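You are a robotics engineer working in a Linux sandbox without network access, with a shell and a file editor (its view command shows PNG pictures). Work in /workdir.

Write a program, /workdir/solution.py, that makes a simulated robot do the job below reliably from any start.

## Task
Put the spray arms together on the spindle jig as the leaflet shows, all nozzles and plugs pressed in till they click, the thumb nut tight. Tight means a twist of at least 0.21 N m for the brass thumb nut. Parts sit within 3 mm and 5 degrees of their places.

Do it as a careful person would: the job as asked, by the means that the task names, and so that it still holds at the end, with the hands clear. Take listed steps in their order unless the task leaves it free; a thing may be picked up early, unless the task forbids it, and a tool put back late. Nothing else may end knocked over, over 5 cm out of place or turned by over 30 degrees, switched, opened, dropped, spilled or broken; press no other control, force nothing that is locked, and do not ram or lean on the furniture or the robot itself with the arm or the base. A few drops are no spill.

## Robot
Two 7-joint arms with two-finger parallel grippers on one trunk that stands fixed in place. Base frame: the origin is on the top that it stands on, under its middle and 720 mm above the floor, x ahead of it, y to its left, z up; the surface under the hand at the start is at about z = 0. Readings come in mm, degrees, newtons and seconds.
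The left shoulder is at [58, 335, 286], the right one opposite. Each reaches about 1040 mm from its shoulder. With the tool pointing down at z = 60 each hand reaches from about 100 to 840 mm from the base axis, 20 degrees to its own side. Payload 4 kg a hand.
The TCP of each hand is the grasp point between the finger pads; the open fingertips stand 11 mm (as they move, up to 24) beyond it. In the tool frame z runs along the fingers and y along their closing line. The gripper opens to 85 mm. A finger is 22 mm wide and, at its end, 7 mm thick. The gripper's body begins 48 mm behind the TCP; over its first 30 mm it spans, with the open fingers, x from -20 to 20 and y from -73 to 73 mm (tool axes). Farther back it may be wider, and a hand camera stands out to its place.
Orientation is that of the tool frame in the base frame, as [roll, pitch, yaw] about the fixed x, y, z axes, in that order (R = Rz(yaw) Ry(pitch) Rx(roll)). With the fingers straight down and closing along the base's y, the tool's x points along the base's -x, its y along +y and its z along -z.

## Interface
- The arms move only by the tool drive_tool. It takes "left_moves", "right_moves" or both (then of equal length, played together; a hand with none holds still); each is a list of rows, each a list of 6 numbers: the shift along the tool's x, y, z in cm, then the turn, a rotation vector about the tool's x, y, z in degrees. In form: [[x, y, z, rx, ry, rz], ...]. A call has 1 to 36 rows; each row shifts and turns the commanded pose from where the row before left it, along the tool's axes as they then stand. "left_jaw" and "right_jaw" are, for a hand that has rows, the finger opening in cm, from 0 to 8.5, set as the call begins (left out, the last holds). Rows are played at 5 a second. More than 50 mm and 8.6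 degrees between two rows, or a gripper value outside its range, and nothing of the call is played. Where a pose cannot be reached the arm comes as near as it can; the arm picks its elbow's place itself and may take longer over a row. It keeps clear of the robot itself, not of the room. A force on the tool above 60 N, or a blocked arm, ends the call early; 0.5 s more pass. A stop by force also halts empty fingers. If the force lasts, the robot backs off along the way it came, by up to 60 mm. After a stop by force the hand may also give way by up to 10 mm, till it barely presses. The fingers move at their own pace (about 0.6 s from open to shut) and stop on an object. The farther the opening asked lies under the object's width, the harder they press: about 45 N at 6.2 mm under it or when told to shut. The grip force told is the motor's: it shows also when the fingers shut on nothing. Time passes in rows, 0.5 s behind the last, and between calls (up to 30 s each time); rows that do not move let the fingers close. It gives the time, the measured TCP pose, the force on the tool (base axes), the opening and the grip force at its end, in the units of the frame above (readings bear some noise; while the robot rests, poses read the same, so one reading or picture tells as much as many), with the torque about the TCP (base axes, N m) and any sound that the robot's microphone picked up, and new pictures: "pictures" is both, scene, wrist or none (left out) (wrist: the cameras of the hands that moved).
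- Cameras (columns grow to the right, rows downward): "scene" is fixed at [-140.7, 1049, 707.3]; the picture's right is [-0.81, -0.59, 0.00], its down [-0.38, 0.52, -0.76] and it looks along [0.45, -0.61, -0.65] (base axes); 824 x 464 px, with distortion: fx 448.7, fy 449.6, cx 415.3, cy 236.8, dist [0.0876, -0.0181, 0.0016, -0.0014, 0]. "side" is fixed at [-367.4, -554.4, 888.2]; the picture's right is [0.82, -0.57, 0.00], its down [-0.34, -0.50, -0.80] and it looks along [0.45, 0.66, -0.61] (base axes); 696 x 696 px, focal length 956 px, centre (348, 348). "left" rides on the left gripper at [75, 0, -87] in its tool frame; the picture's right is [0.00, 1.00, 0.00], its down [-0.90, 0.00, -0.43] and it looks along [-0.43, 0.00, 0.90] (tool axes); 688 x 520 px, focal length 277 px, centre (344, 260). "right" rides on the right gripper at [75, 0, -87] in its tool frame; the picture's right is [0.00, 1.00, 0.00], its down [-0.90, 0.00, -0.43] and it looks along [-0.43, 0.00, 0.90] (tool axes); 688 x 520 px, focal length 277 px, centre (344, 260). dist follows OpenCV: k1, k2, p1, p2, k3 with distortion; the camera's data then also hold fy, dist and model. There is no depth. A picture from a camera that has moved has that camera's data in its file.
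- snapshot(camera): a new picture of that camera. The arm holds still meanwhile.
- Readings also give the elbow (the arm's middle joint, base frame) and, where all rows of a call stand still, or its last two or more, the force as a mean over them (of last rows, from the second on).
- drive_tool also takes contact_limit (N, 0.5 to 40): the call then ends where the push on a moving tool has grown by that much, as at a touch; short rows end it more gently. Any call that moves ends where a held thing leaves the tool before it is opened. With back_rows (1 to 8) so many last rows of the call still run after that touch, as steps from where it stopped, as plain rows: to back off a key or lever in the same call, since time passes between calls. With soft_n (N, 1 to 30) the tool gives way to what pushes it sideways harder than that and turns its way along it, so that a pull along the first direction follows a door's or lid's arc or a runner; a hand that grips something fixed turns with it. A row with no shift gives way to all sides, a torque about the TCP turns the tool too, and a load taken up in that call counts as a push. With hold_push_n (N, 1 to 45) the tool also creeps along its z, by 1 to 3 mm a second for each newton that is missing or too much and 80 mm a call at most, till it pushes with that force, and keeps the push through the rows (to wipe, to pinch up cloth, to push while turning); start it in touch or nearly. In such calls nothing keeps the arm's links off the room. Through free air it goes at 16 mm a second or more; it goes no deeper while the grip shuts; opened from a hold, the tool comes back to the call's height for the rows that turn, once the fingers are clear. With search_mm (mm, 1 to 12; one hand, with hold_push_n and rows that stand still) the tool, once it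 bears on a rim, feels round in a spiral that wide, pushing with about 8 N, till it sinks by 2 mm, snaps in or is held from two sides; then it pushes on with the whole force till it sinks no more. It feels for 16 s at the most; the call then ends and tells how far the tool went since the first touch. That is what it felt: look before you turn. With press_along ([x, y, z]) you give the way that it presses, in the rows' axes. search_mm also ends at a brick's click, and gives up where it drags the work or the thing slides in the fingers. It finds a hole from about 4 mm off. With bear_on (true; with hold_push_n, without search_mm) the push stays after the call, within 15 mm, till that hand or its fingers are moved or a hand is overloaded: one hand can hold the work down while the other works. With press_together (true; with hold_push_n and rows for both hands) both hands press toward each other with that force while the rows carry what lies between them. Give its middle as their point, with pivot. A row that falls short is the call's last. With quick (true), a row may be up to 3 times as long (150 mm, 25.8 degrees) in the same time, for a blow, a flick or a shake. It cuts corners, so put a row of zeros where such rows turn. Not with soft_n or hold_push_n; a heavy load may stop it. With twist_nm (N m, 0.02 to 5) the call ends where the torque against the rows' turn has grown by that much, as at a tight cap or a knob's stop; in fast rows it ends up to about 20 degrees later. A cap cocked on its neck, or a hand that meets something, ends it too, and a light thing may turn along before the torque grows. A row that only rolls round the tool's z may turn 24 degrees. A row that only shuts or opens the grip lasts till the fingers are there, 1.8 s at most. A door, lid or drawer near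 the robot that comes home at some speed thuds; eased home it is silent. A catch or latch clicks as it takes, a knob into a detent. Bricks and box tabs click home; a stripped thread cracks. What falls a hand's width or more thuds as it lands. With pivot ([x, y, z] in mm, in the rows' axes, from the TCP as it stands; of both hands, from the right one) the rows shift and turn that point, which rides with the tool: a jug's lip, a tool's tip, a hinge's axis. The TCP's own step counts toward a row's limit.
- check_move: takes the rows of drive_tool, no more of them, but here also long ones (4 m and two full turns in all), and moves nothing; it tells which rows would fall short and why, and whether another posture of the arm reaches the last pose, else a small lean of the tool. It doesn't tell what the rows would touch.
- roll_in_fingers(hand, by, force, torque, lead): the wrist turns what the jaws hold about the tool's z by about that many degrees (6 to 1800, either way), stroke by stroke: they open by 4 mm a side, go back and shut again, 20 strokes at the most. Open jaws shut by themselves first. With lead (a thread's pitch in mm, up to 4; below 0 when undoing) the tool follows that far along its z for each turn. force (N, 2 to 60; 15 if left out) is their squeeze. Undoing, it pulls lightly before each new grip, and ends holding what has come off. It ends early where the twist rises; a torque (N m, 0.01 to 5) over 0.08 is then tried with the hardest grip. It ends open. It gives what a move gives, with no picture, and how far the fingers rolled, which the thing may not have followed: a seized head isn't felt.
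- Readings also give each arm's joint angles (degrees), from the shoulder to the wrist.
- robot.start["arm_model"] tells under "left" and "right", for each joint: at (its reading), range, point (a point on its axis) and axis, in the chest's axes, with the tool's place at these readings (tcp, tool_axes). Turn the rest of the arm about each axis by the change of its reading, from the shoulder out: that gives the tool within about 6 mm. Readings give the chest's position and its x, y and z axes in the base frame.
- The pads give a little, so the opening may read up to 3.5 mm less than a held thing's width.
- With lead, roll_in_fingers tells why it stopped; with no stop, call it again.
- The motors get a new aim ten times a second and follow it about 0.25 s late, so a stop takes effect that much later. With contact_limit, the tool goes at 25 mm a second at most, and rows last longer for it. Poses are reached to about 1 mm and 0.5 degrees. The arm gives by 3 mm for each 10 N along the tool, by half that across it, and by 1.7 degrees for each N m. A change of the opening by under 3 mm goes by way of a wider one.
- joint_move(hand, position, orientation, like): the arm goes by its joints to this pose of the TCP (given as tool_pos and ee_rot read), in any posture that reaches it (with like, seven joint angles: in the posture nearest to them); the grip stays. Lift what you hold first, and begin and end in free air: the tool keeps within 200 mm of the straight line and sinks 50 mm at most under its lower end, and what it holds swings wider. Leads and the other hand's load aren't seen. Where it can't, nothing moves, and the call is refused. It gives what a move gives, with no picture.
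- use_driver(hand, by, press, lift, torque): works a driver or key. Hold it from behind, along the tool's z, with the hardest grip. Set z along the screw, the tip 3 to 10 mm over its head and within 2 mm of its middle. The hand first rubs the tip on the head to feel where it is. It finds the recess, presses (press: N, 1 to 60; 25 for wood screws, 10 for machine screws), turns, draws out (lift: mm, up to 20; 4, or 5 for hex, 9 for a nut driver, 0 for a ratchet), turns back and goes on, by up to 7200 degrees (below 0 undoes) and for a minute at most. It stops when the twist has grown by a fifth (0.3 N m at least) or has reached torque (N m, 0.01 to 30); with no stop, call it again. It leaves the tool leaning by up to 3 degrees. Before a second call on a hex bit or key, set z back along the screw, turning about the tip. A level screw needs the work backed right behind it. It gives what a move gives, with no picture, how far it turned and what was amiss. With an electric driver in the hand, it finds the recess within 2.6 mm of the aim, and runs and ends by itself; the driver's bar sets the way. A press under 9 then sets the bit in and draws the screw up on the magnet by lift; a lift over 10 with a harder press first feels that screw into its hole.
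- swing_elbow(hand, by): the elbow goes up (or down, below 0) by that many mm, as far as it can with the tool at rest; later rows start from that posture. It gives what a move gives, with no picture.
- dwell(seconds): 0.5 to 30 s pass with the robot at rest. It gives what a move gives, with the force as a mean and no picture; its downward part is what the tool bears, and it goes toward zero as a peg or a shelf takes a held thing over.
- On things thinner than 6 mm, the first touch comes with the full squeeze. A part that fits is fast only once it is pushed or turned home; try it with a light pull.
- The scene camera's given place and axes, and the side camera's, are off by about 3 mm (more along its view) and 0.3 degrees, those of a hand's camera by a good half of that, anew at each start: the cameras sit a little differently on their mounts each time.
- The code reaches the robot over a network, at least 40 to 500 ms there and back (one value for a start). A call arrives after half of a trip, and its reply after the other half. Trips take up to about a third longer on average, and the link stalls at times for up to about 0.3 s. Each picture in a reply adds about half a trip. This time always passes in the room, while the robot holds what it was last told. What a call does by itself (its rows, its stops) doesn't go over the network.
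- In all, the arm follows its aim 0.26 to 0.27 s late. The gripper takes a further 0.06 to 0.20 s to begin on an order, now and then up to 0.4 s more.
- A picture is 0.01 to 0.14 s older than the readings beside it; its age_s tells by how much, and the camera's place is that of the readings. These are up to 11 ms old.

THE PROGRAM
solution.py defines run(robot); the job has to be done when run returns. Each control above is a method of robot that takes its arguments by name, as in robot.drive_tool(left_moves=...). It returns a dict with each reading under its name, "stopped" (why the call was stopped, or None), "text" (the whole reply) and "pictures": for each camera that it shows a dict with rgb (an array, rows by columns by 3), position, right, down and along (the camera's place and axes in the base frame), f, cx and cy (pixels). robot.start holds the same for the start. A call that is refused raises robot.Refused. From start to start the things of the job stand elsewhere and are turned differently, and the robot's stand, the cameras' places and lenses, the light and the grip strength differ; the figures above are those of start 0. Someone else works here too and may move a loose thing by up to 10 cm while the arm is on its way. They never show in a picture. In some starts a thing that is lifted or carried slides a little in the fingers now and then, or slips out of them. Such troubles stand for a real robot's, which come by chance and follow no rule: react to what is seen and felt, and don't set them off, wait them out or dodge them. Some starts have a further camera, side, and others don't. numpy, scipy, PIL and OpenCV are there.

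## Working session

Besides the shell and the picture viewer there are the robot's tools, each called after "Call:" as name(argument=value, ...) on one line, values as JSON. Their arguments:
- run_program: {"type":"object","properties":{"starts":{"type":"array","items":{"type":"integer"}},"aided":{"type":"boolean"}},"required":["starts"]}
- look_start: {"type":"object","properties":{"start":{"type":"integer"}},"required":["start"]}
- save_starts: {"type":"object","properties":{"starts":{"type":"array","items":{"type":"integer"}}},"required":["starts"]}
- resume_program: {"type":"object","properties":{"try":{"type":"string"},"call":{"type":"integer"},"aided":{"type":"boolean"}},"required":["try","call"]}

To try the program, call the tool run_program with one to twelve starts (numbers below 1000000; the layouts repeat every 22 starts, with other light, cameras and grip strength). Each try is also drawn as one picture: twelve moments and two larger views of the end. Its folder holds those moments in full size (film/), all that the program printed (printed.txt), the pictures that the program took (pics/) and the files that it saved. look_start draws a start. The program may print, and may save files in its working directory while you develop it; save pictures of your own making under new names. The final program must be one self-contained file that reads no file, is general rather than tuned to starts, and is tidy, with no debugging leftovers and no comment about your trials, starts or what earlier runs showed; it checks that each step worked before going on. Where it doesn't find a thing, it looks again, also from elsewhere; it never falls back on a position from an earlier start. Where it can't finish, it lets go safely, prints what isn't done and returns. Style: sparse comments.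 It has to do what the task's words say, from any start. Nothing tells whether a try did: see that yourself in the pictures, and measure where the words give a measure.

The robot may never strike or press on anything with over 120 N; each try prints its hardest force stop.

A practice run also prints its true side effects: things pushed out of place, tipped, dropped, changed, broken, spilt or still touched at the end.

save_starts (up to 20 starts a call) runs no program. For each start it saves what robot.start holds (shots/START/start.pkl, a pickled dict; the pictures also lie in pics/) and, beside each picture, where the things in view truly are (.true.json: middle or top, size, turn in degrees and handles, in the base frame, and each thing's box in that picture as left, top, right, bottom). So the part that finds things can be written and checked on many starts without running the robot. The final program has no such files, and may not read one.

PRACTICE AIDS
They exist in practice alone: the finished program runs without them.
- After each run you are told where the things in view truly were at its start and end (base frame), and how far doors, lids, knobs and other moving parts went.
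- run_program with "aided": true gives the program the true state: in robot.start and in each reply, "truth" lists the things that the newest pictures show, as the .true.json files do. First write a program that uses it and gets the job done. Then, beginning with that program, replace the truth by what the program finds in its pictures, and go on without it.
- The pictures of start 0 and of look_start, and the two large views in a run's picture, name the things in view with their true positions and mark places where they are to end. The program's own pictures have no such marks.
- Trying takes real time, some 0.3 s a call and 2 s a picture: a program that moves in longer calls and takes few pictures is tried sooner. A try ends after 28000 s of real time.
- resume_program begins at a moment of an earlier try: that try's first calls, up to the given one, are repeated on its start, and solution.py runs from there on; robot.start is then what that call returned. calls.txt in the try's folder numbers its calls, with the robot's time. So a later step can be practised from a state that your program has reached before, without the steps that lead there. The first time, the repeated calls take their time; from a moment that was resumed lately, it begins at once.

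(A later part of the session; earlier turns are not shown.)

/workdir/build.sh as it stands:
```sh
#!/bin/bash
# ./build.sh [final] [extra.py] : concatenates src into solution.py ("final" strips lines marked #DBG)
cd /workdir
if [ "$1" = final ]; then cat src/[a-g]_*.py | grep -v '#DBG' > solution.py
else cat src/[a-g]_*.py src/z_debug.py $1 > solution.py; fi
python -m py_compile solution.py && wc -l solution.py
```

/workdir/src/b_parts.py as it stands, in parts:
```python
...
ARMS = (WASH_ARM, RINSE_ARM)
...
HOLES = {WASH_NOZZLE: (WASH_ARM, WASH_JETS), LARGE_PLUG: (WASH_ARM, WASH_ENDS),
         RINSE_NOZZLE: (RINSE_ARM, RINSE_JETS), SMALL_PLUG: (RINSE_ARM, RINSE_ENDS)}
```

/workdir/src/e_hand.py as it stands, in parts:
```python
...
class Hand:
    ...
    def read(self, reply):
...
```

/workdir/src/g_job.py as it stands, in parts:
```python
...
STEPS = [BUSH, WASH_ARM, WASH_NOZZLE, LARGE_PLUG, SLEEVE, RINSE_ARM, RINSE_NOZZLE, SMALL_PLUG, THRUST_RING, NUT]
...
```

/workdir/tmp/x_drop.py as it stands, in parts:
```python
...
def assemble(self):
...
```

```bash
cd /workdir; cat src/f_bench.py src/z_debug.py tmp/x_drop.py tmp/ed.py
```

```text
# ---------------------------------------------------------------- keeping track of the table

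CAMERA = np.array([75.0, 0, -87])
TABLE_CORNERS = np.array([(-410, -520, 0), (355, 495, 0)], float)
SURVEY_SPOTS = [(250, 330), (110, 400), (-90, 390), (-270, 360), (-260, 150), (-250, -140), (-190, -340), (40, -320),
                (230, -320)]


class Bench:
    """What is known of the table, and the looking that keeps it so."""

    def __init__(self, hand):
        self.hand, self.station, self.jig = hand, None, None
        self.loose, self.mounted, self.parked, self.hints = [], [], [], []
        self.chance = np.random.default_rng(0)

    def blocks(self, without=None):
        if self.jig is None:
            fixed = [block((0, 0, 0), (2000, 2000, 200)), block((1100, 0, 0), (500, 2000, 2000)),
                     block((0, 1320, 0), (2000, 500, 2000))]
        else:
            fixed = room_blocks(self.station) + jig_blocks(self.jig)
        things = [b for thing in self.loose + self.mounted if thing is not without for b in thing_blocks(thing)]
        return ROBOT_FIXTURES + self.parked + fixed + things

    def look(self):
        view = self.hand.look()
        arms = [placed(arm.where, box((x - 20, x + 20), (-arm.kind.width / 2, arm.kind.width / 2), (0, arm.kind.height)))
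                for arm in self.mounted if arm.kind.length for x in np.linspace(-1, 1, 8) * (arm.kind.length / 2 - 20)]
        view.hide(screens(self.station, self.jig) + arms)
        return view

    def look_at(self, spot, distance, radius=130, unlike=()):
        """A picture of the spot's surroundings, from the side where least is in the way."""
        hand, blocks = self.hand, self.blocks()
        poses = box(range(-180, 180, 15), (-25, -12, 0, 12, 25, 37), (0,)) @ np.eye(3, 6, 3)
        axes = all_tool_axes(poses)
        cameras = spot - distance * axes @ [-0.1, 0, 1]
        poses[:, :3] = cameras - axes @ CAMERA
        area = np.r_[[spot], circle(radius / 2, 0, spot, 6), circle(radius, 0, spot, 10)] + 15 * UP
        sights = area[:, None] + np.linspace(0.03, 0.8, 12)[:, None] * (cameras[:, None, None] - area[:, None])
        seen = (distances(sights, blocks).min(2) > 0).mean(1)
        joints = postures(hand.side, poses)[0]
        room = np.min([joint_room(joints), joints[:, 1] - LEAST_LEAN, clearance("left", poses, hand.balls(), blocks) - 20], 0)
        effort = np.abs(joints - postures(hand.side, hand.pose[None])[0]).max(1)
        rating = 100 * seen + np.minimum(room, 8) - 0.1 * effort - 0.2 * np.abs(poses[:, 4] + 5)
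        rating += self.chance.uniform(0, 4, len(poses))
        for view in unlike:
            rating += 0.15 * np.minimum(norm((cameras - view.camera[:3, 3])[:, :2]), 150)
        rating[room < 0] = -np.inf
        for _ in range(3):
            if rating.max() > -np.inf:
                best = poses[rating.argmax()]
                rating[np.abs(wrap(poses[:, 3] - best[3])) < 40] -= 1000
                with suppress(Trouble):
                    hand.travel(best, blocks, gap=85)
                    break
        return self.look()

    def find_jig(self):
        """Find the jig, then measure it and the camera's mount from several sides."""
        views = []
        for x, y in ((420, 290), (420, 480), (420, 100), (250, 650)):
            self.hand.travel(np.array([x, y, 300, -90, -10.0, 0]), self.blocks(), gap=85)
            views.append(self.hand.look())
            found = proposals(views, JIG, (100, -100), (550, 700), 1, range(-90, 90, 6), least=0.42)
            if found:
                break
        else:
            raise Trouble("the jig was not found")
        self.station = self.jig = fit(views, JIG, found[0], reaches=(6, 4, 3, 2))
        bearing = heading(self.jig[:3, 3] - SHOULDER["left"])
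        for twist, tilt in ((-95, 0), (180, 25), (95, 0)):
            above = self.jig[:3, 3] + about_z(bearing) @ [20, 0, 175]
            self.hand.travel(np.r_[above, bearing + twist, tilt, 0], self.blocks())
            views.append(self.hand.look())
        self.station = self.jig = fit(views, JIG, self.jig, reaches=(4, 3, 2, 2, 1.5, 1.5), calibrate=True)
        log('jig', self.jig[:2, 3], heading(self.jig[:, 0]), self.hand.mount, np.array([agreement(v, JIG, self.jig) for v in views]))  #DBG
        if likeness(views, JIG, self.jig) < 0.5:
            raise Trouble("the jig could not be measured")
        for view in views:
            view.hide(screens(self.station, self.jig))
        return views[-3:]

    def follow_jig(self):
        """Measure the jig anew, in case it has been pushed with all that is on it; gives the views."""
        views, centre = [], self.jig[:3, 3]
        for distance in (300, 260, 260):
            views.append(self.look_at(centre + 40 * UP, distance, unlike=views))
        yaws = heading(self.jig[:, 0]) + np.arange(-32, 33, 4)
        fits = [fit(views, JIG, where, reaches=(6, 4, 3, 2, 1.5))
                for where in [self.jig] + proposals(views, JIG, centre[:2] - 110, centre[:2] + 110, 1, yaws)]
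        jig = max([self.jig] + fits, key=lambda where: likeness(views, JIG, where) + 0.05 * (where is self.jig))
        log('jig again', (fits[0] - self.jig)[:2, 3], (jig - self.jig)[:2, 3], np.array([likeness(views, JIG, w) for w in [self.jig] + fits]))  #DBG
        for thing in self.mounted:
            thing.where = jig @ np.linalg.inv(self.jig) @ thing.where
        self.jig = jig
        return views

    def missing(self):
        known = [thing.kind for thing in self.loose + self.mounted + [self.hand.load] if thing]
        return [kind for kind, count in SET.items() if known.count(kind) < count]

    def is_free(self, thing):
        return distances(thing_balls(thing)[:, :3], self.blocks()).min() > 2

    def floor(self, point):
        """The height of what would bear a small part at this point."""
        tops = [thing.middle[2] + thing.kind.height / 2 for thing in self.loose + self.mounted
                if thing.kind.length and thing.middle[2] - thing.kind.height / 2 < point[2]
                and distances(at_height(point, thing.middle[2]), thing_blocks(thing)) < 0]
        return max(tops, default=PLATE_TOP * (norm(placed(np.linalg.inv(self.jig), point)[:2] / PLATE) < 1))

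    def stances(self, view, kind, where):
        """The ways in which a small part could stand or lie on the same line of sight; upright comes first."""
        head = UP * (kind.stem + kind.height) / 2
        eye, spot = view.camera[:3, 3], placed(where, head)
        ways = [(np.eye(3), head[2])] + [(about_y(180), kind.height - head[2])] * bool(kind.stem)
        ways += [(about_z(yaw) @ about_y(90), kind.width / 2) for yaw in range(0, 360, 30)]
        for axes, height in ways:
            yield frame(spot + (eye - spot) * (self.floor(spot) + height - spot[2]) / (eye - spot)[2] - axes @ head, axes)

    def measure(self, views, kind, where, reach=3):
        near = showing(views, kind, where)
        where = fit(near, kind, where, reaches=(reach, 3, 2, 1.5))
        return likeness(near, kind, where), Thing(kind, where)

    def reconsider(self, views, score, thing):
        """Try the other stances on a part that does not match well as it is. An arm has no nozzle holes underneath."""
        near, options = showing(views, thing.kind, thing.where), [(score, thing)]
        if thing.kind in ARMS and thing.stance == 1:
            holes = replace(thing.kind, lines=thing.kind.lines[2:])
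            if max((agreement(view, holes, thing.where) for view in near), default=1) < 0.3:
                return self.measure(near, thing.kind, thing.turned([180, 0, 0]))
        if near and score < 0.75 and not thing.kind.length:
            others = [self.measure(near, thing.kind, where, 4) for where in self.stances(near[0], thing.kind, thing.where)]
            options += [(value - 0.04 * (other.stance < 1), other) for value, other in others]
        return max(options, key=first)

    def candidates(self, views, kind, low, high):
        if kind.length:
            return proposals(views, kind, low, high, 4, range(0, 180, 3))
        places = [next(self.stances(near[0], kind, where)) for where in proposals(views, kind, low, high, 80)
                  if (near := showing(views, kind, where))]
        holes = [placed(tray.where, line.mean(0)) for tray in self.loose if tray.kind in TRAYS for line in tray.kind.lines[1:]]
        places += [frame(hole - kind.stem * UP) for hole in holes if kind in HOLES]
        return places + [frame(spot) for arm in self.mounted if arm.kind.length
                         for spot in placed(arm.where, box(np.arange(-0.5, 0.5, 0.02) * arm.kind.length, (-5, 5), (arm.kind.height,)))]

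    def tumbled(self, views, kind, low, high):
        """Scores and places for an arm that may have come to rest on other things."""
        things = [Thing(kind, fit(views, kind, where, np.full(6, 10))) for where in tumbled_proposals(views, kind, low, high)]
        return [(likeness(near, kind, thing.where) - 0.1, thing) for thing in things
                if len(near := showing(views, kind, thing.where)) > 1]

    def recognise(self, views, low, high):
        """Add the missing things that the views show between these corners, the long ones first."""
        self.hints = []
        for long in (True, False):
            found = []
            for kind in [kind for kind in self.missing() if bool(kind.length) == long]:
                options = [self.measure(views, kind, where) for where in self.candidates(views, kind, low, high)
                           if self.is_free(Thing(kind, where)) and has_colour(showing(views, kind, where), kind, where)]
                if kind in ARMS and max(high - low) < 500 and all(score < 0.7 for score, _ in options):
                    options += self.tumbled(views, kind, low, high)
                options = sorted(options, key=first, reverse=True)[:SET[kind] + 4]
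                found += [self.reconsider(views, *option) for option in options if option[0] > 0.2]
            for score, thing in sorted(found, key=first, reverse=True):
                if thing.kind in self.missing() and self.is_free(thing):
                    sure = score > (0.3 if thing.kind in TRAYS else 0.45)
                    (self.loose if sure else self.hints).append(thing)
                    if score > 0.3: log('found' if sure else '   spare', thing.kind.name, thing.where[:3, 3].round(1), round(score, 2), thing.stance)  #DBG

    def survey(self, views=()):
        views = list(views) + [self.look_at(placed(self.station, np.array([x, y, 0.0])), 370) for x, y in SURVEY_SPOTS]
        self.loose = []
        self.recognise(views, *placed(self.station, TABLE_CORNERS)[:, :2])

    def search_near(self, spot, views=()):
        """Look round a spot from several sides for what is missing, and for what has been knocked from its place there."""
        spot, far = at_height(spot, 0), 100 * any(kind in ARMS for kind in self.missing())
        views = list(views) + [self.look_at(spot, 320 + far)]
        for distance in (280, 340, 390):
            views.append(self.look_at(spot, distance + far, 130 + far, views))
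            for thing in [thing for thing in self.loose if norm(thing.middle - spot) < 200]:
                if len(showing(views, thing.kind, thing.where)) > 1 and self.measure(views, thing.kind, thing.where)[0] < 0.3:
                    log('   forget', thing.kind.name, thing.middle)  #DBG
                    self.loose.remove(thing)
            self.recognise(views, spot[:2] - 210, spot[:2] + 210)
            if set(self.missing()) <= set(TRAYS):
                break

    def hunt(self, kind):
        """Look over the whole table again, then closer at what resembles the kind, and round the jig."""
        self.survey()
        for spot in [thing.middle for thing in self.hints if thing.kind is kind][:2] + [self.jig[:3, 3]]:
            if all(thing.kind is not kind for thing in self.loose):
                self.search_near(spot)

    def confirm(self, target):
        """Measure a part from close by, and see that it and its neighbours are where they were."""
        views, gone = [self.look()], []
        for thing in self.loose:
            near = norm(thing.middle - target.middle) < 90 and showing(views, thing.kind, thing.where)
            if thing is target if thing.kind.length else near:
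                where = fit(views, thing.kind, thing.where, reaches=(5, 3, 2, 1.5))
                score = likeness(views, thing.kind, where)
                rivals = [self.reconsider(views, score, Thing(thing.kind, where))]
                rivals += [self.measure(views, kind, where) for kind in (SLEEVE, LARGE_PLUG) if thing.kind.colour == "black"]
                log('   confirm' if thing is target else '   beside', thing.kind.name, (where - thing.where)[:2, 3], np.array([score] + [r[0] for r in rivals]))  #DBG
                if score < max(0.3, max(map(first, rivals)) - 0.1):
                    gone.append(thing)
                elif thing is target:
                    thing.where = where
        self.loose = [thing for thing in self.loose if thing not in gone]
        if gone:
            self.search_near(gone[0].middle, views)
            raise Trouble(f"the {gone[0].kind.name} was not where it had been seen")

    def is_seated(self, views, thing):
        where = fit(views, thing.kind, thing.where, [0.5, 0.5, 5, 1e-3, 1e-3, 1], reaches=(5, 3, 2, 1.5))
        log('   inspect', thing.kind.name, (where - thing.where)[:3, 3], round(likeness(views, thing.kind, where), 2))  #DBG
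        return likeness(views, thing.kind, where) > 0.35 and -5 < (where - thing.where)[2, 3] < 2.5

    def realign(self, views, arm):
        """Measure how an arm lies within the play of its cradles."""
        square = self.jig @ frame(UP * arm.where[2, 3], about_z(90 * (arm.kind is WASH_ARM)))
        arm.where = fit(views, arm.kind, square, [0.1, 0.1, 1e-3, 1e-3, 1e-3, 0.4], reaches=(3, 2, 1.5))

    def open_places(self, thing, stance, near):
        """Places on the table with room round them for a part in that stance, well apart and the best first."""
        kind, blocks = thing.kind, [b for b in self.blocks(thing) if block_top(b) > 1]
        spots = placed(self.station, box(np.arange(-300, 280, 20), np.arange(-360, 420, 20), (0,)))
        yaws, xs = (range(0, 180, 15), np.linspace(-0.47, 0.47, 11) * kind.length) if kind.length and stance else ([0], [0])
        rooms = distances(spots[:, None, None] + [box(xs, (0,), (12,)) @ about_z(yaw).T for yaw in yaws], blocks).min(2)
        rating = np.minimum(rooms.max(1), 55) + 0.4 * np.minimum(from_column(spots), 330) - 0.05 * norm(spots - near)
        chosen, places = [], []
        for k in np.argsort(-rating):
            if rooms[k].max() > 28 and len(chosen) < 16 and all(norm(spots[k] - spot) > 60 for spot in chosen):
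                chosen.append(spots[k])
                sides = heading(spots[k] - SHOULDER["left"]) + np.array(both_ways((120, 90, 60, 160)))
                places += [frame(spots[k], about_z(yaw)) for yaw in ([yaws[rooms[k].argmax()]] if stance else sides)]
        middle = UP * (kind.height if stance else kind.length or kind.width) / 2
        return [place @ frame(middle, about_y(90 - 90 * stance)) @ frame(-UP * kind.height / 2) for place in places]


import os, pickle, time
np.set_printoptions(precision=2, suppress=True, linewidth=250)
LOGF = open('log.txt', 'w') if __name__ != 'offline' else None
def log(*a):
    print(*a, file=LOGF, flush=True)
def log_reply(hand, name, options, reply):
    extra = {k: v for k, v in reply.items() if not k.startswith(('left', 'right', 'chest')) and k not in ('t', 'text', 'stopped', 'pictures', 'truth', 'stops so far', 'arm_model') and not k.startswith('stopped in')}
    opts = {k: (len(v) if k.endswith('moves') else v) for k, v in options.items() if k not in ('hand', 'press_along')}
    hand.count = getattr(hand, 'count', 0) + 1
    log(f"  {reply['t']:.1f} {name[:5]}", ' '.join(f'{k[-5:]}={v}' for k, v in opts.items()), '->', hand.pose.round(1), 'F', hand.force, 'gap', hand.gap, 'J3', round(reply[hand.side + '_joint angles'][2]), (reply['stopped'] or '').replace('the force on the tool changed by as much as was asked', 'touch').split('; the commanded')[0], extra or '')

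def measure_load(hand):
    views, kind, where = [hand.look()], hand.load.kind, hand.where @ hand.load.where
    found = fit(views, kind, where, [2, 1, 2, 1e-3, 10, 1e-3], hand.axes, (6, 4, 3, 2, 1.5))
    change = np.linalg.inv(hand.where) @ found
    shift = Thing(kind, change).middle - hand.load.middle
    true = sorted([(norm(np.array(t['centre']) - Thing(kind, where).middle), hand.axes.T @ (np.array(t['centre']) - Thing(kind, where).middle), t['tilt']) for t in (hand.truth or []) if t['name'] == kind.name], key=first)[:1]
    log('   load', kind.name, shift, 'perp', round(shift @ [0.81, 0, 0.58], 1), turn_of(change[:3, :3] @ hand.load.where[:3, :3].T)[1].round(1), np.array([agreement(views[0], kind, w) for w in (where, found)]), *[('TRUE', t[1].round(1).tolist(), t[2]) for t in true if t[0] < 25])

DROP_KINDS = dict.fromkeys(STEPS, 1.0)
MOST = 2
plain_follow, plain_carry, plain_look = Hand.follow, Job.carry, Hand.look
def follow(self, poses, **options):
    share = getattr(self, 'drop_at', None)
    if share is None or not self.load:
        return plain_follow(self, poses, **options)
    self.drop_at = None
    k = max(1, int(share * len(poses)))
    if share < 1: k = max(1, k - 2)
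    plain_follow(self, poses[:k], **options)
    width = self.load.width
    log('FORCED DROP', self.load.kind.name, round(share, 2), self.pose)
    self.watch = self.load.kind.name
    plain_follow(self, poses[k:k + 3] if k < len(poses) else poses[-1:], gap=width + 4)
    self.set_gap(width - 12)
    self.watch = None
def carry(self, places):
    rng = self.__dict__.setdefault('rng', np.random.default_rng(int(abs(self.hand.point).sum() * 10)))
    kind = self.hand.load.kind
    if rng.random() < DROP_KINDS.get(kind, 0):
        DROP_KINDS[kind] *= 0.5 if kind in HOLES else 0.1
        self.hand.drop_at = rng.choice([rng.uniform(0, 1), rng.uniform(0, 1), rng.uniform(0.7, 1), 1])
    return plain_carry(self, places)
def look(self):
    view = plain_look(self)
    if getattr(self, 'watch', None):
        seen = [(t['centre'], t.get('tilt')) for t in self.truth or [] if t['name'] == self.watch and (t.get('tilt') or 0) > 3 or t['name'] == self.watch and norm(np.array(t['centre'])[:2] - self.point[:2]) < 200 and self.watch not in ('wash nozzle',)]
        if seen and seen != getattr(self, 'seen', None): log('   TRUTH', self.watch, seen)
        self.seen = seen
    return view
Hand.follow, Job.carry, Hand.look = follow, carry, look
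def assemble(self):
    bench = self.bench
    self.other.travel(PARKED, bench.blocks() + self.hand.blocks())
    bench.parked = self.other.blocks()
    bench.survey(bench.find_jig())
    for kind in STEPS:
        for _ in range(min(SET[kind], MOST)):
            try:
                self.fit_part(kind)
            except Trouble as trouble:
                log('GAVE UP', kind.name, trouble); print('GAVE UP', kind.name)
                if kind not in HOLES: raise
                break
    self.tighten()
Job.assemble = assemble
def sub(f,a,b,n=1):
    f='/workdir/src/'+{'a':'a_base','b':'b_parts','c':'c_vision','d':'d_plan','e':'e_hand','f':'f_bench','g':'g_job','z':'z_debug'}[f]+'.py'
    s=open(f).read(); assert s.count(a)>=1,(f,a); assert n==0 or s.count(a)==n,(f,a,s.count(a)); open(f,'w').write(s.replace(a,b))
```

```bash
cd /workdir; sed -n 1,260p src/g_job.py
```

```text
# ---------------------------------------------------------------- choosing a grip

HOVER, OPENING, AT_EASE, PAD, FETCHING = 45, 11, 7, 11, 4.5
FINGERTIPS = {BUSH: 1.5, WASH_ARM: 3, SLEEVE: 13, RINSE_ARM: 3, THRUST_RING: 1.5, NUT: 4.5}
TILTS = (0, 10, -10, 20, -20, 30, -30, 40, -40, 46, -50, -60)


def hold(kind, tilt=0, offset=0, along=0, fingertips=None):
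    """An upright part between the pads: offset toward their lower corner, and an arm shifted along itself."""
    axes = tool_axes(0, tilt).T
    up = axes[:, 2]
    width = 2 * np.interp(abs(along) - PAD, *np.transpose(kind.edge[::-1])) if kind.length else kind.width
    height = (fingertips or FINGERTIPS.get(kind, kind.stem + 2)) + (PAD - offset) * abs(up[0]) - 5 * up[2]
    return Load(kind, frame([offset * np.sign(tilt), 0, finger_reach(width) - 5] - axes @ [along, 0, height], axes), width)


def upright_holds(kind):
    """The ways to hold a standing part, each with its handicap."""
    for along in (0, 46, -46, 68, -68) if kind.length else (0,):
        for tilt in TILTS:
            offset = min(6, 0.24 * abs(tilt))
            handicap = 0.04 * abs(tilt) + abs(along) * (0.1 if kind is WASH_ARM else 0.02)
            yield handicap, hold(kind, tilt, offset, along)
            if abs(tilt) > 25:
                yield handicap + 1, hold(kind, tilt, offset / 3, along)


def low_holds(kind, stance):
    """Holds with the very ends of the fingers, to fetch a standing part from a corner."""
    head = (kind.height + stance * kind.stem) / 2
    for tilt in TILTS:
        offset = PAD - (head - 5) / max(abs(np.sin(np.radians(tilt))), 0.1)
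        yield 0.04 * abs(tilt), hold(kind, tilt, np.clip(offset, -5, 6), fingertips=1.5)


def flipped(load):
    return replace(load, where=load.turned([180, 0, 0]))


def lying_hold(kind, tilt, ahead, corner):
    """A lying part, its top pointing ahead (1) or back (-1), with the pads' lower corner that far from its foot."""
    axes, part = tool_axes(0, tilt).T, about_y(90 * ahead)
    tip = [PAD * np.sign(tilt), 0, finger_reach(kind.width)]
    return Load(kind, frame(tip + axes @ (min(kind.width / 2 - 1.4, 8) * UP - corner * part[:, 2]), axes @ part), kind.width)


def skewed_hold(kind, tilt, skew, shift):
    """A lying part taken at any angle to its axis, and shifted along the pads."""
    axes, part = tool_axes(0, tilt).T, about_z(skew) @ about_y(90)
    across = np.vstack(kind.solids) @ part[1]
    middle = np.array([(kind.stem + kind.height) / 2 * part[0, 2], (across.min() + across.max()) / 2, 0])
    tip = [PAD * np.sign(tilt), 0, finger_reach(np.ptp(across))]
    aim = [np.sign(tilt) * (45 - abs(tilt)) / 5 + shift, 0, kind.width / 2 - 1.5]
    return Load(kind, frame(tip + axes @ (aim - middle), axes @ part), np.ptp(across))


def turning_holds(kind, stance):
    """Holds in which a fallen part can be set down a quarter turn nearer to upright."""
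    for handicap, tilt in ((0, -50), (0.3, 40), (0.6, 32), (0.6, -60), (1, -45)):
        lean, span = np.sign(tilt), 2 * PAD * np.cos(np.radians(tilt))
        if kind.length:
            yield handicap, flipped(hold(kind, tilt, 4)) if stance else hold(kind, tilt, 4)
        elif stance:
            yield span / 10, lying_hold(kind, tilt, lean, kind.height - 2 - span)
        else:
            yield handicap, lying_hold(kind, tilt, -lean, span + 2)


def fetching_holds(kind, stance):
    """Holds that only serve to bring a part into the open as it is."""
    if stance:
        ways = list(upright_holds(kind)) if stance == 1 or kind.length else []
        ways += [] if kind.length else list(low_holds(kind, stance))
        return [(handicap, load if stance == 1 else flipped(load)) for handicap, load in ways]
    choices = itertools.product((0, 15, -15, 30, -30, 44, -45), range(0, 360, 30), (0, 4, -4))
    return [(0.01 * abs(tilt) + abs(np.sin(np.radians(2 * skew))) + abs(wrap(skew, 180)) / 90 + abs(shift) / 5,
             skewed_hold(kind, tilt, skew, shift)) for tilt, skew, shift in choices if not kind.length]


def holds(kind, stance, askew=False):
    """The ways to hold a part: handicap, load, and the stance in which it then goes to an open place (None: to the jig)."""
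    ways = [(handicap + FETCHING, load, stance) for handicap, load in fetching_holds(kind, stance)]
    if stance < 1 and not askew:
        ways += [(handicap, load, stance + 1) for handicap, load in turning_holds(kind, stance)]
    elif not askew:
        ways += [(handicap, load, None) for handicap, load in upright_holds(kind)]
    return sorted(ways, key=first)


def poses_for(load, where):
    """Poses that have the load at that place."""
    spins = range(0, 360, 180 if load.kind.length or abs(where[2, 2]) < 0.5 else 10)
    axes = np.array([where[:3, :3] @ about_z(spin) @ load.where[:3, :3].T for spin in spins])
    axes = axes[(np.abs(axes[:, 2, 1]) < 0.1) & (axes[:, 2, 2] < -0.35)]
    return np.c_[where[:3, 3] - axes @ load.where[:3, 3], angles_of(axes)] if len(axes) else np.zeros((0, 6))


def nearest_pose(load, where, like):
    poses = poses_for(load, where)
    return poses[norm(wrap(poses - like)[:, 3:]).argmin()]


def ease(poses, width, above, lift, blocks):
    """The room that the hand has on its way to each pose; the fingertips may come close to what is below them."""
    balls = np.r_[hand_balls(width and width + OPENING), [ball for ball in hand_balls(width) if not ball[3]]]
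    level = (poses[:, 2:3] + all_tool_axes(poses)[:, 2] @ balls[:, :3].T).min(1).max()
    tall = [b for b in blocks if block_top(b) > level - 1]
    room = np.minimum(AT_EASE, clearance("left", poses, balls[balls[:, 3] > 0], blocks))
    for height in np.linspace(0, lift, 4):
        room = np.minimum(room, joint_room(postures("left", above(poses, height))[0]) * 2 + 3)
        hopeful = room > -3
        if hopeful.any():
            room[hopeful] = np.minimum(room[hopeful], clearance("left", above(poses[hopeful], height), balls, tall))
    return room


def touching(point, blocks):
    """Poses with the lowest corner of the shut fingers on the point, the roomy and upright ones first."""
    poses = box(range(0, 360, 15), (0, 15, -15, 30, -30, 45, -45, -60), (0, 15, -15, 30, -30)) @ np.eye(3, 6, 3)
    axes = all_tool_axes(poses)
    tips = np.c_[-np.sign(axes[:, 2, :2].round(2)) * [PAD - 1, 6], np.full(len(poses), finger_reach(0))]
    poses[:, :3] = point - (axes @ tips[:, :, None])[:, :, 0]
    room = ease(poses, 0, drawn_back, HOVER, blocks)
    order = np.argsort(0.05 * norm(poses[:, 4:]) - room)
    return poses[order[room[order] > 0.5]]


def way_out(thing, blocks, chance):
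    """A pose on top of a cornered part, and the stroke that draws it toward the open. A lying part goes along its axis."""
    corners = placed(thing.where, np.vstack(thing.kind.solids))
    crown = at_height(placed(thing.where, UP * (thing.kind.stem + thing.kind.height) / 2), corners[:, 2].max())
    walls, strokes = [b for b in blocks if block_top(b) > corners[:, 2].min() + 1], []
    for angle in range(0, 360, 30) if thing.stance else heading(thing.where[:, 2]) + np.array([0, 25, -25, 180, 155, 205]):
        steps = np.outer(range(5, 46, 5), about_z(angle)[:, 0])
        count = np.cumprod(distances(corners + steps[:, None], walls).min(1) > -2).sum()
        for step in steps[1:count][::-2]:
            openness = distances(crown + step + np.outer((0, 30, 70), UP), walls).clip(max=60).mean()
            strokes.append((openness + 0.2 * min(from_column(crown + step), 230) + chance.uniform(0, 6), step @ np.eye(3, 6)))
    poses = touching(crown, blocks)
    for _, stroke in sorted(strokes, key=first, reverse=True) if len(poses) else ():
        room = np.minimum(ease(poses, 0, lambda rows, share: rows + share * stroke, 1, blocks),
                          ease(poses + stroke, 0, drawn_back, HOVER, blocks))
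        if room.max() > 0.5:
            return poses[np.argmax(room > room.max() / 2)], stroke
    return None


def in_sight(poses, point, blocks):
    cameras = poses[:, :3] + all_tool_axes(poses) @ CAMERA
    sights = point + np.linspace(0.15, 0.9, 16)[:, None] * (cameras[:, None] - point)
    return distances(sights, [b for b in blocks if block_top(b) > 35]).min(1) > 6


def lift_over(kind, place):
    """How far above its place a part is clear of the spindle, the hole or the table."""
    if place[2, 3] < COLLAR_TOP - 1 or place[2, 2] < 0.5:
        return HOVER
    return 24 if kind in HOLES else SPINDLE_TOP + 14 - place[2, 3]


# ---------------------------------------------------------------- the job

STEPS = [BUSH, WASH_ARM, WASH_NOZZLE, LARGE_PLUG, SLEEVE, RINSE_ARM, RINSE_NOZZLE, SMALL_PLUG, THRUST_RING, NUT]
PARKED = np.array([390, -520, 330, -150, 0.0, 0])
NUT_START, NUT_SEAT = 110.7, 102
NUT_TRAVEL = 360 * (NUT_START - NUT_SEAT) / THREAD_PITCH


class Job:
    def __init__(self, robot):
        self.hand, self.other = Hand(robot, "left"), Hand(robot, "right")
        self.bench = Bench(self.hand)
        self.tried, self.tight = [], False

    def mounted(self, kind):
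        return [thing for thing in self.bench.mounted if thing.kind is kind]

    def seats(self, kind):
        """The free places for a part of this kind."""
        if kind in HOLES:
            arm, spans = self.mounted(HOLES[kind][0])[0], HOLES[kind][1]
            seats = [arm.where @ frame((x, 0, arm.kind.height - kind.stem)) for x in spans]
            seats = [seat for seat in seats if all(norm((seat - peg.where)[:2, 3]) > 10 for peg in self.mounted(kind))]
            return sorted(seats, key=lambda seat: from_column(seat[:3, 3]))
        height = COLLAR_TOP + sum(thing.kind.height for thing in self.bench.mounted if thing.kind not in HOLES)
        seat = self.bench.jig @ frame(UP * (NUT_START if kind is NUT else height), about_z(90 * (kind is WASH_ARM)))
        return [] if self.mounted(kind) else [seat]

    def easiest(self, load, places, without=None, taking=False):
        """The room, the pose and the place where the load is best set or taken. Blind or tried poses count for less."""
        best, blocks = (-np.inf, None, None), self.bench.blocks(without)
        for place in places:
            poses = poses_for(load, place)
            if len(poses) and best[0] < AT_EASE:
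                doubts = sum(norm(wrap(poses - pose)) < 25 for pose in self.tried)
                if taking:
                    room = ease(poses, load.width, backed, HOVER, blocks)
                    doubts += ~in_sight(backed(poses, HOVER), without.middle, blocks)
                else:
                    room = ease(poses, load.width, raised, lift_over(load.kind, place), blocks)
                room = np.where(room > 1, 1 + (room - 1) * 0.2 ** doubts, room)
                joints = postures("left", np.r_[[self.hand.pose], poses])[0]
                effort = np.abs(joints[1:] - joints[0]).max(1) - 3 * np.minimum(joint_room(joints[1:]), 25)
                k = (room - 0.002 * effort).argmax()
                best = max(best, (room[k], poses[k], place), key=first)
        return best

    def handy_places(self, thing, stance):
        """Open places for a part in that stance, if possible those from which its next step is easy."""
        places, seats = self.bench.open_places(thing, stance, thing.middle), self.seats(thing.kind)
        onward = [load for handicap, load, goal in holds(thing.kind, stance)
                  if handicap < FETCHING and (goal is not None or self.easiest(load, seats)[0] > 3)]
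        return [place for place in places
                if any(self.easiest(load, [place], thing, taking=True)[0] > 5 for load in onward)] or places

    def plan(self, things):
        """The part to take next, the way to hold it, the pose for that and where it goes; nothing if there is no room."""
        best = (-np.inf, -np.inf)
        for thing in sorted(things, key=lambda thing: (thing.stance == 1, from_column(thing.middle))):
            goals = {None: self.seats(thing.kind)}
            for handicap, load, stance in holds(thing.kind, thing.stance, thing.askew):
                if best[0] < AT_EASE - handicap:
                    room, pose, _ = self.easiest(load, [thing.levelled()], thing, taking=True)
                    if room > 0.5 and room - handicap > best[0]:
                        if stance not in goals:
                            goals[stance] = self.handy_places(thing, stance)
                        room = min(room, self.easiest(load, goals[stance], thing)[0])
                        if room > 0.5:
                            places = None if stance is None else goals[stance]
                            best = max(best, (room - handicap, room, thing, load, pose, places), key=first)
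            if best[1] > 3:
                break
        if best[1] > 0: log('plan', best[2].kind.name, best[2].where[:3, 3], 'room', round(best[1], 1), best[4], 'stance', best[2].stance, 'relay' * bool(best[5]))  #DBG
        return best[2:]

    def drag_out(self, thing):
        """Draw a cornered part along under the shut fingers, if they can reach it, and look for it anew."""
        hand, bench = self.hand, self.bench
        way = None if thing.kind.length else way_out(thing, bench.blocks(thing), bench.chance)
        log('drag', thing.kind.name, thing.middle, thing.stance, way)  #DBG
        if way:
            pose, stroke = way
            self.touch(pose, 6)
            start = raised(hand.pose, -1.5)
            hand.move(start)
            hand.move(start + stroke, step=4, contact_limit=8)
            hand.move(drawn_back(hand.pose, HOVER), step=8)
        bench.loose.remove(thing)
        bench.search_near(thing.middle)

    def touch(self, pose, play):
        """Bring the shut fingers down on what is expected at the pose; tells whether it was there."""
        hand = self.hand
        hand.set_gap(0)
        hand.travel(drawn_back(pose, HOVER), self.bench.blocks())
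        hand.close_in(drawn_back(pose, play + 8), step=8)
        hand.move(drawn_back(pose, 3), step=2, contact_limit=2)
        if not hand.stopped:
```

```bash
cd /workdir; sed -n 260,510p src/g_job.py
```

```text
        if not hand.stopped:
            hand.move(raised(pose, -5), step=1, contact_limit=2)
        return bool(hand.stopped)

    def pick(self, thing, load, pose):
        hand, bench = self.hand, self.bench
        self.tried.append(pose)
        hand.travel(backed(pose, HOVER), bench.blocks(), gap=load.width + OPENING)
        bench.confirm(thing)
        hand.move(backed(nearest_pose(load, thing.levelled(), pose), max(thing.kind.height, 20) + 2), step=10)
        bench.confirm(thing)
        pose = nearest_pose(load, thing.levelled(), pose)
        hand.move(backed(pose, 5), step=5, contact_limit=4)
        if not hand.stopped:
            hand.move(pose, step=3, contact_limit=4)
        if hand.point[2] < pose[2] + 2:
            hand.set_gap(load.least - 8)
        bench.loose.remove(thing)
        if not load.least < hand.gap < load.width + (6 if thing.askew else 2):
            hand.set_gap(load.width + OPENING)
            hand.move(backed(pose, HOVER))
            raise Trouble(f"the {thing.kind.name} could not be gripped")
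        foot = placed(np.linalg.inv(hand.where), thing.levelled()[:3, 3])
        log('   held', foot - load.where[:3, 3])  #DBG
        hand.load = Load(thing.kind, frame((foot[0], load.where[1, 3], foot[2]), load.where[:3, :3]), load.width)
        self.tried.pop()
        hand.move(backed(pose, HOVER), step=12)

    def carry(self, places):
        """Bring the load over the best of the places."""
        hand = self.hand
        room, pose, place = self.easiest(hand.load, places)
        if room < 0:
            raise Trouble(f"there is no room to set the {hand.load.kind.name}")
        log('put', hand.load.kind.name, place[:3, 3], 'room', round(room, 1), pose)  #DBG
        self.tried.append(pose)
        hand.travel(raised(pose, lift_over(hand.load.kind, place)), self.bench.blocks())
        measure_load(hand)  #DBG
        return pose, place

    def release(self, lift):
        hand = self.hand
        width, hand.load = hand.load.width, None
        hand.set_gap(width + OPENING - 2)
        hand.move(backed(hand.pose, max(lift, 35)), step=12)

    def set_down(self, places):
        hand, kind = self.hand, self.hand.load.kind
        pose, place = self.carry(places)
        hand.move(raised(pose, 6), step=5, contact_limit=3)
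        if not hand.stopped:
            hand.move(raised(pose, -9), step=1, contact_limit=2)
        self.release(HOVER)
        self.bench.loose.append(Thing(kind, place))

    def press(self, force, search):
        down = self.hand.axes.T @ -UP
        self.hand.drive([STILL] * 4, hold_push_n=force, search_mm=search, press_along=down.tolist())

    def slide_on(self, pose, lift):
        """Lower the load along the spindle; tells whether it was felt to go all the way."""
        hand, before, aim = self.hand, np.inf, pose[:2]
        hand.move(raised(pose, lift - 8), step=5)
        for _ in range(5):
            hand.move(raised(pose, min(5, hand.point[2] - pose[2] - 1)), step=4, contact_limit=5)
            if not hand.stopped:
                hand.move(raised(pose, -5), step=1.5, contact_limit=4)
            short = hand.point[2] - pose[2]
            if short < 1.5 or before - 1 < short < 6:
                return short < 1.5
            self.press(9, 4 if short < before - 1 else 7)
            if norm(hand.point[:2] - aim) > 11:
                break
            pose, before = np.r_[hand.point[:2], pose[2:]], short
        hand.move(raised(pose, lift), step=5)
        raise Trouble(f"the {hand.load.kind.name} does not go down the spindle")

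    def click_in(self, pose):
        """Feel for the hole and press; tells whether the peg clicked or only went in."""
        hand, stem = self.hand, self.hand.load.kind.stem
        hand.sounds = ""
        for search in (5, 8):
            hand.move(raised(pose, stem + 6), step=5)
            hand.move(raised(pose, -2), step=1.5, contact_limit=3)
            self.press(30, search)
            if "snap" in hand.sounds or hand.point[2] < pose[2] + stem - 4:
                return "snap" in hand.sounds
            hand.move(raised(hand.pose, 8), step=4)
        hand.move(raised(pose, 24))
        raise Trouble(f"the {hand.load.kind.name} did not go into its hole")

    def push_home(self, peg):
        """Press on a peg's head with the shut fingers; tells whether it clicked or was felt to be down."""
        hand, down = self.hand, False
        for pose in touching(placed(peg.where, UP * peg.kind.height), self.bench.blocks())[:1]:
            if self.touch(pose, peg.kind.stem):
                hand.sounds = ""
                self.press(35, 1)
                down = "snap" in hand.sounds or abs(hand.point[2] - pose[2]) < 2
            log('   pushed', hand.point[2] - pose[2], down)  #DBG
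            hand.move(drawn_back(pose, HOVER), step=8)
        return down

    def accept(self, part, views):
        bench, kind, self.tried = self.bench, part.kind, []
        bench.loose = [thing for thing in bench.loose if thing.kind is not kind or norm(thing.middle - part.middle) > 15]
        bench.mounted.append(part)
        if kind in ARMS or kind in HOLES:
            bench.realign(views, self.mounted(HOLES[kind][0])[0] if kind in HOLES else part)

    def mount(self):
        hand, kind = self.hand, self.hand.load.kind
        pose, seat = self.carry(self.seats(kind))
        lift, part = lift_over(kind, seat), Thing(kind, seat)
        felt = self.click_in(pose) if kind in HOLES else self.slide_on(pose, lift)
        log('   seated', (hand.where @ hand.load.where)[:3, 3] - seat[:3, 3], felt)  #DBG
        self.release(lift)
        views = [hand.look()]
        seen = self.bench.is_seated(views, part)
        if not ((felt or self.push_home(part)) if kind in HOLES else seen or felt and kind not in ARMS):
            raise Trouble(f"the {kind.name} does not sit in its place")
        self.accept(part, views)

    def next_move(self, kind):
        """Mount one part of this kind, or bring it nearer to that."""
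        bench = self.bench
        if all(thing.kind is not kind for thing in bench.loose):
            bench.hunt(kind)
        things = [thing for thing in bench.loose if thing.kind is kind]
        if not things:
            self.take_stock(kind)
            raise Trouble(f"the {kind.name} was not found")
        plan = self.plan(things)
        if not plan:
            self.drag_out(things[0])
            raise Trouble(f"there is no room to grip the {kind.name}")
        thing, load, pose, places = plan
        self.pick(thing, load, pose)
        if places:
            self.set_down(places)
        else:
            self.mount()

    def take_stock(self, kind):
        """Measure the jig anew, and accept parts of this kind that turn out to sit in their places."""
        views = self.bench.follow_jig()
        for part in [Thing(kind, seat) for seat in self.seats(kind)]:
            near = showing(views, kind, part.where)
            if self.bench.is_seated(near, part) and (kind not in HOLES or self.push_home(part)):
                self.accept(part, views)

    def free_hand(self):
        hand, load = self.hand, self.hand.load
        if load and hand.gap < load.least:
            self.release(HOVER)
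        elif load:
            self.set_down([place for stance in (1, -1, 0) for place in self.bench.open_places(load, stance, hand.point)])

    def recover(self, kind):
        """After a trouble: empty the hand, see how things stand on the jig, and look for what has been lost."""
        spot = self.hand.point
        self.free_hand()
        if norm((spot - self.bench.jig[:3, 3])[:2]) < 160 + kind.length / 2:
            self.take_stock(kind)
        if kind in self.bench.missing():
            self.bench.search_near(spot)

    def fit_parts(self, kind):
        troubles, upset = [], False
        for _ in range(20 + 2 * SET[kind]):
            try:
                if upset:
                    self.recover(kind)
                    upset = False
                if len(self.mounted(kind)) == SET[kind]:
                    return
                self.next_move(kind)
            except Trouble as trouble:
                log('TROUBLE', trouble); print(trouble)  #DBG
                upset = True
                troubles.append((str(trouble), len(self.bench.mounted)))
                if troubles.count(troubles[-1]) > 5:
                    raise
        raise Trouble(f"the {kind.name} keeps giving trouble")

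    def roll(self, by, torque):
        reply = self.hand.call("roll_in_fingers", hand="left", by=float(by), force=20, torque=torque,
                               lead=float(np.sign(by)) * THREAD_PITCH)
        return abs(reply["fingers rolled"]), "torque" in (self.hand.stopped or "")

    def screw_down(self, nut, torque):
        """Grip the nut and run it down; tells whether it came to a stop at that torque, after its whole travel."""
        hand, rolled = self.hand, 0
        grip = nearest_pose(hold(NUT), nut.where, np.r_[nut.middle, heading(nut.middle - SHOULDER["left"]) - 100, 0, 0])
        hand.travel(raised(grip, 30), self.bench.blocks(), gap=NUT.width + 12)
        hand.move(raised(grip, 12), step=6)
        hand.close_in(grip, step=4, contact_limit=5)
        travel, stopped = 360 * (nut.where[2, 3] - NUT_SEAT) / THREAD_PITCH, False
        while rolled < travel + 400 and not stopped:
            angle, stopped = self.roll(min(1200, travel + 450 - rolled), torque)
            rolled += max(angle, 30)
        if stopped and rolled < travel - 500:
            self.roll(-rolled, torque)
            hand.set_gap(NUT.width + 12)
            stopped = False
        hand.move(raised(hand.pose, 40))
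        return stopped

    def tighten(self):
        hand, nut = self.hand, self.mounted(NUT)[0]
        for torque in (0.3, 0.3, 0.27, 0.24):
            self.tight = self.screw_down(nut, torque)
            views, seated = [hand.look()], Thing(NUT, frame(at_height(nut.middle, NUT_SEAT)))
            if self.bench.is_seated(views, seated):
                nut.where = seated.where
            if self.tight:
                return
        raise Trouble("the thumb nut does not come tight")

    def assemble(self):
        bench = self.bench
        self.other.travel(PARKED, bench.blocks() + self.hand.blocks())
        bench.parked = self.other.blocks()
        bench.survey(bench.find_jig())
        for kind in STEPS:
            self.fit_parts(kind)
        self.tighten()

    def withdraw(self):
        self.free_hand()
        self.hand.travel(raised(self.hand.pose, max(230 - self.hand.point[2], 0)), self.bench.blocks())

    def left_to_do(self):
        steps = [f"fit {count} x {kind.name}" for kind in STEPS if (count := SET[kind] - len(self.mounted(kind)))]
        return steps + ["tighten the thumb nut"] * (not self.tight)


def run(robot):
    job = Job(robot)
    for stage in (job.assemble, job.withdraw):
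        try:
            stage()
        except Trouble as trouble:
            print(f"Stopped: {trouble}.")
    steps = job.left_to_do()
    print(f"Not done: {', '.join(steps)}." if steps else "The spray arms are assembled and the thumb nut is tight.")
```

```bash
cd /workdir; python - <<'E'
s=open('tmp/x_drop.py').read()
i=s.index('def assemble(self):')
s=s[:i]
s=s.replace("DROP_KINDS = dict.fromkeys(STEPS, 1.0)\nMOST = 2\n","DROP_KINDS = {kind: 1.0 if kind in ARMS else 0.3 if kind in HOLES else 0.7 for kind in STEPS}\n")
s=s.replace("DROP_KINDS[kind] *= 0.5 if kind in HOLES else 0.1","DROP_KINDS[kind] *= 0.5 if kind in HOLES else 0.0")
open('tmp/x_drop.py','w').write(s)
E
./build.sh; cat tmp/p1.py; cd tmp; (time python p1.py 0 > p1_0.txt 2>&1 &  python p1.py 1 > p1_1.txt 2>&1; wait) 2>&1 | tail -3; tail -n 14 p1_0.txt p1_1.txt | cut -c1-220
```

```text
1628 solution.py
from vt import *
L=pickle.load(open('/workdir/tmp/layouts22.pkl','rb'))
K={(k.name,k.length):k for k in SET}
def job(jig,things):
    j=Job.__new__(Job);j.tried=[];j.hand=NoHand();j.hand.pose=np.array([400,50,270,-210,-12.,0]);b=j.bench=Bench(j.hand);b.jig=b.station=jig;b.loose=things;b.search_near=lambda *a:None
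    return j,b
def dry(jig,things,paths=True):
    j,b=job(jig,things)
    out=[]
    for kind in STEPS:
        for _ in range(SET[kind]):
          for rep in range(3):
            ts=[t for t in b.loose if t.kind is kind]
            if not ts:
                b.mounted.append(Thing(kind,j.seats(kind)[0]));break
            LOG.clear()
            try: thing,load,pose,places=j.plan(ts)
            except ValueError as e:
                out.append(f'!!{kind.name} {ts[0].middle.round()}');b.mounted.append(Thing(kind,j.seats(kind)[0]));break
            room=LOG[-1][4];note=' RELAY'*bool(places)
            if paths and find_path('left',j.hand.pose,backed(pose,HOVER),hand_balls(load.width+OPENING),b.blocks()) is None: note+=' NOPATH1'
            j.hand.pose=backed(pose,HOVER);b.loose.remove(thing)
            r2,p2,seat=j.easiest(load,places or j.seats(kind));lift=lift_over(kind,seat)
            if paths and find_path('left',j.hand.pose,raised(p2,lift),np.r_[hand_balls(load.width),thing_balls(load)],b.blocks()) is None: note+=' NOPATH2'
            j.hand.pose=raised(p2,max(lift,35))
            if room<5 or note: out.append(f'{kind.name.replace(" ","")[:7]}{thing.middle[:2].round()} t{pose[4]:.0f} r{room:.1f}{note}')
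            if places: b.loose.append(Thing(kind,seat))
            else: b.mounted.append(Thing(kind,seat));break
    return out
if __name__=='__main__':
  for s in sorted(L)[int(sys.argv[1])::2]:
    jig,ts=L[s]
    t0=time.time();o=dry(jig,[Thing(K[n,l],w) for n,l,w in ts]);print(s,round(time.time()-t0),'; '.join(o),flush=True)
real	1m37.265s
user	1m35.280s
sys	0m0.080s
==> p1_0.txt <==
0 8 
2 8 
4 8 
6 8 
8 11 
10 7 
12 9 
14 5 
16 7 smallen[139. 355.] t46 r3.1 RELAY
18 12 
20 13 rinseno[23. 82.] t46 r3.4

==> p1_1.txt <==
1 8 
3 7 
5 8 
7 12 washnoz[107. 382.] t40 r6.5 RELAY
9 14 
11 7 
13 6 
15 7 
17 6 
19 8 
21 19 
```

```bash
cd /workdir; ./build.sh tmp/x_drop.py; rm -rf tmp/src_v026; cp -r src tmp/src_v026
```

```text
1660 solution.py
```

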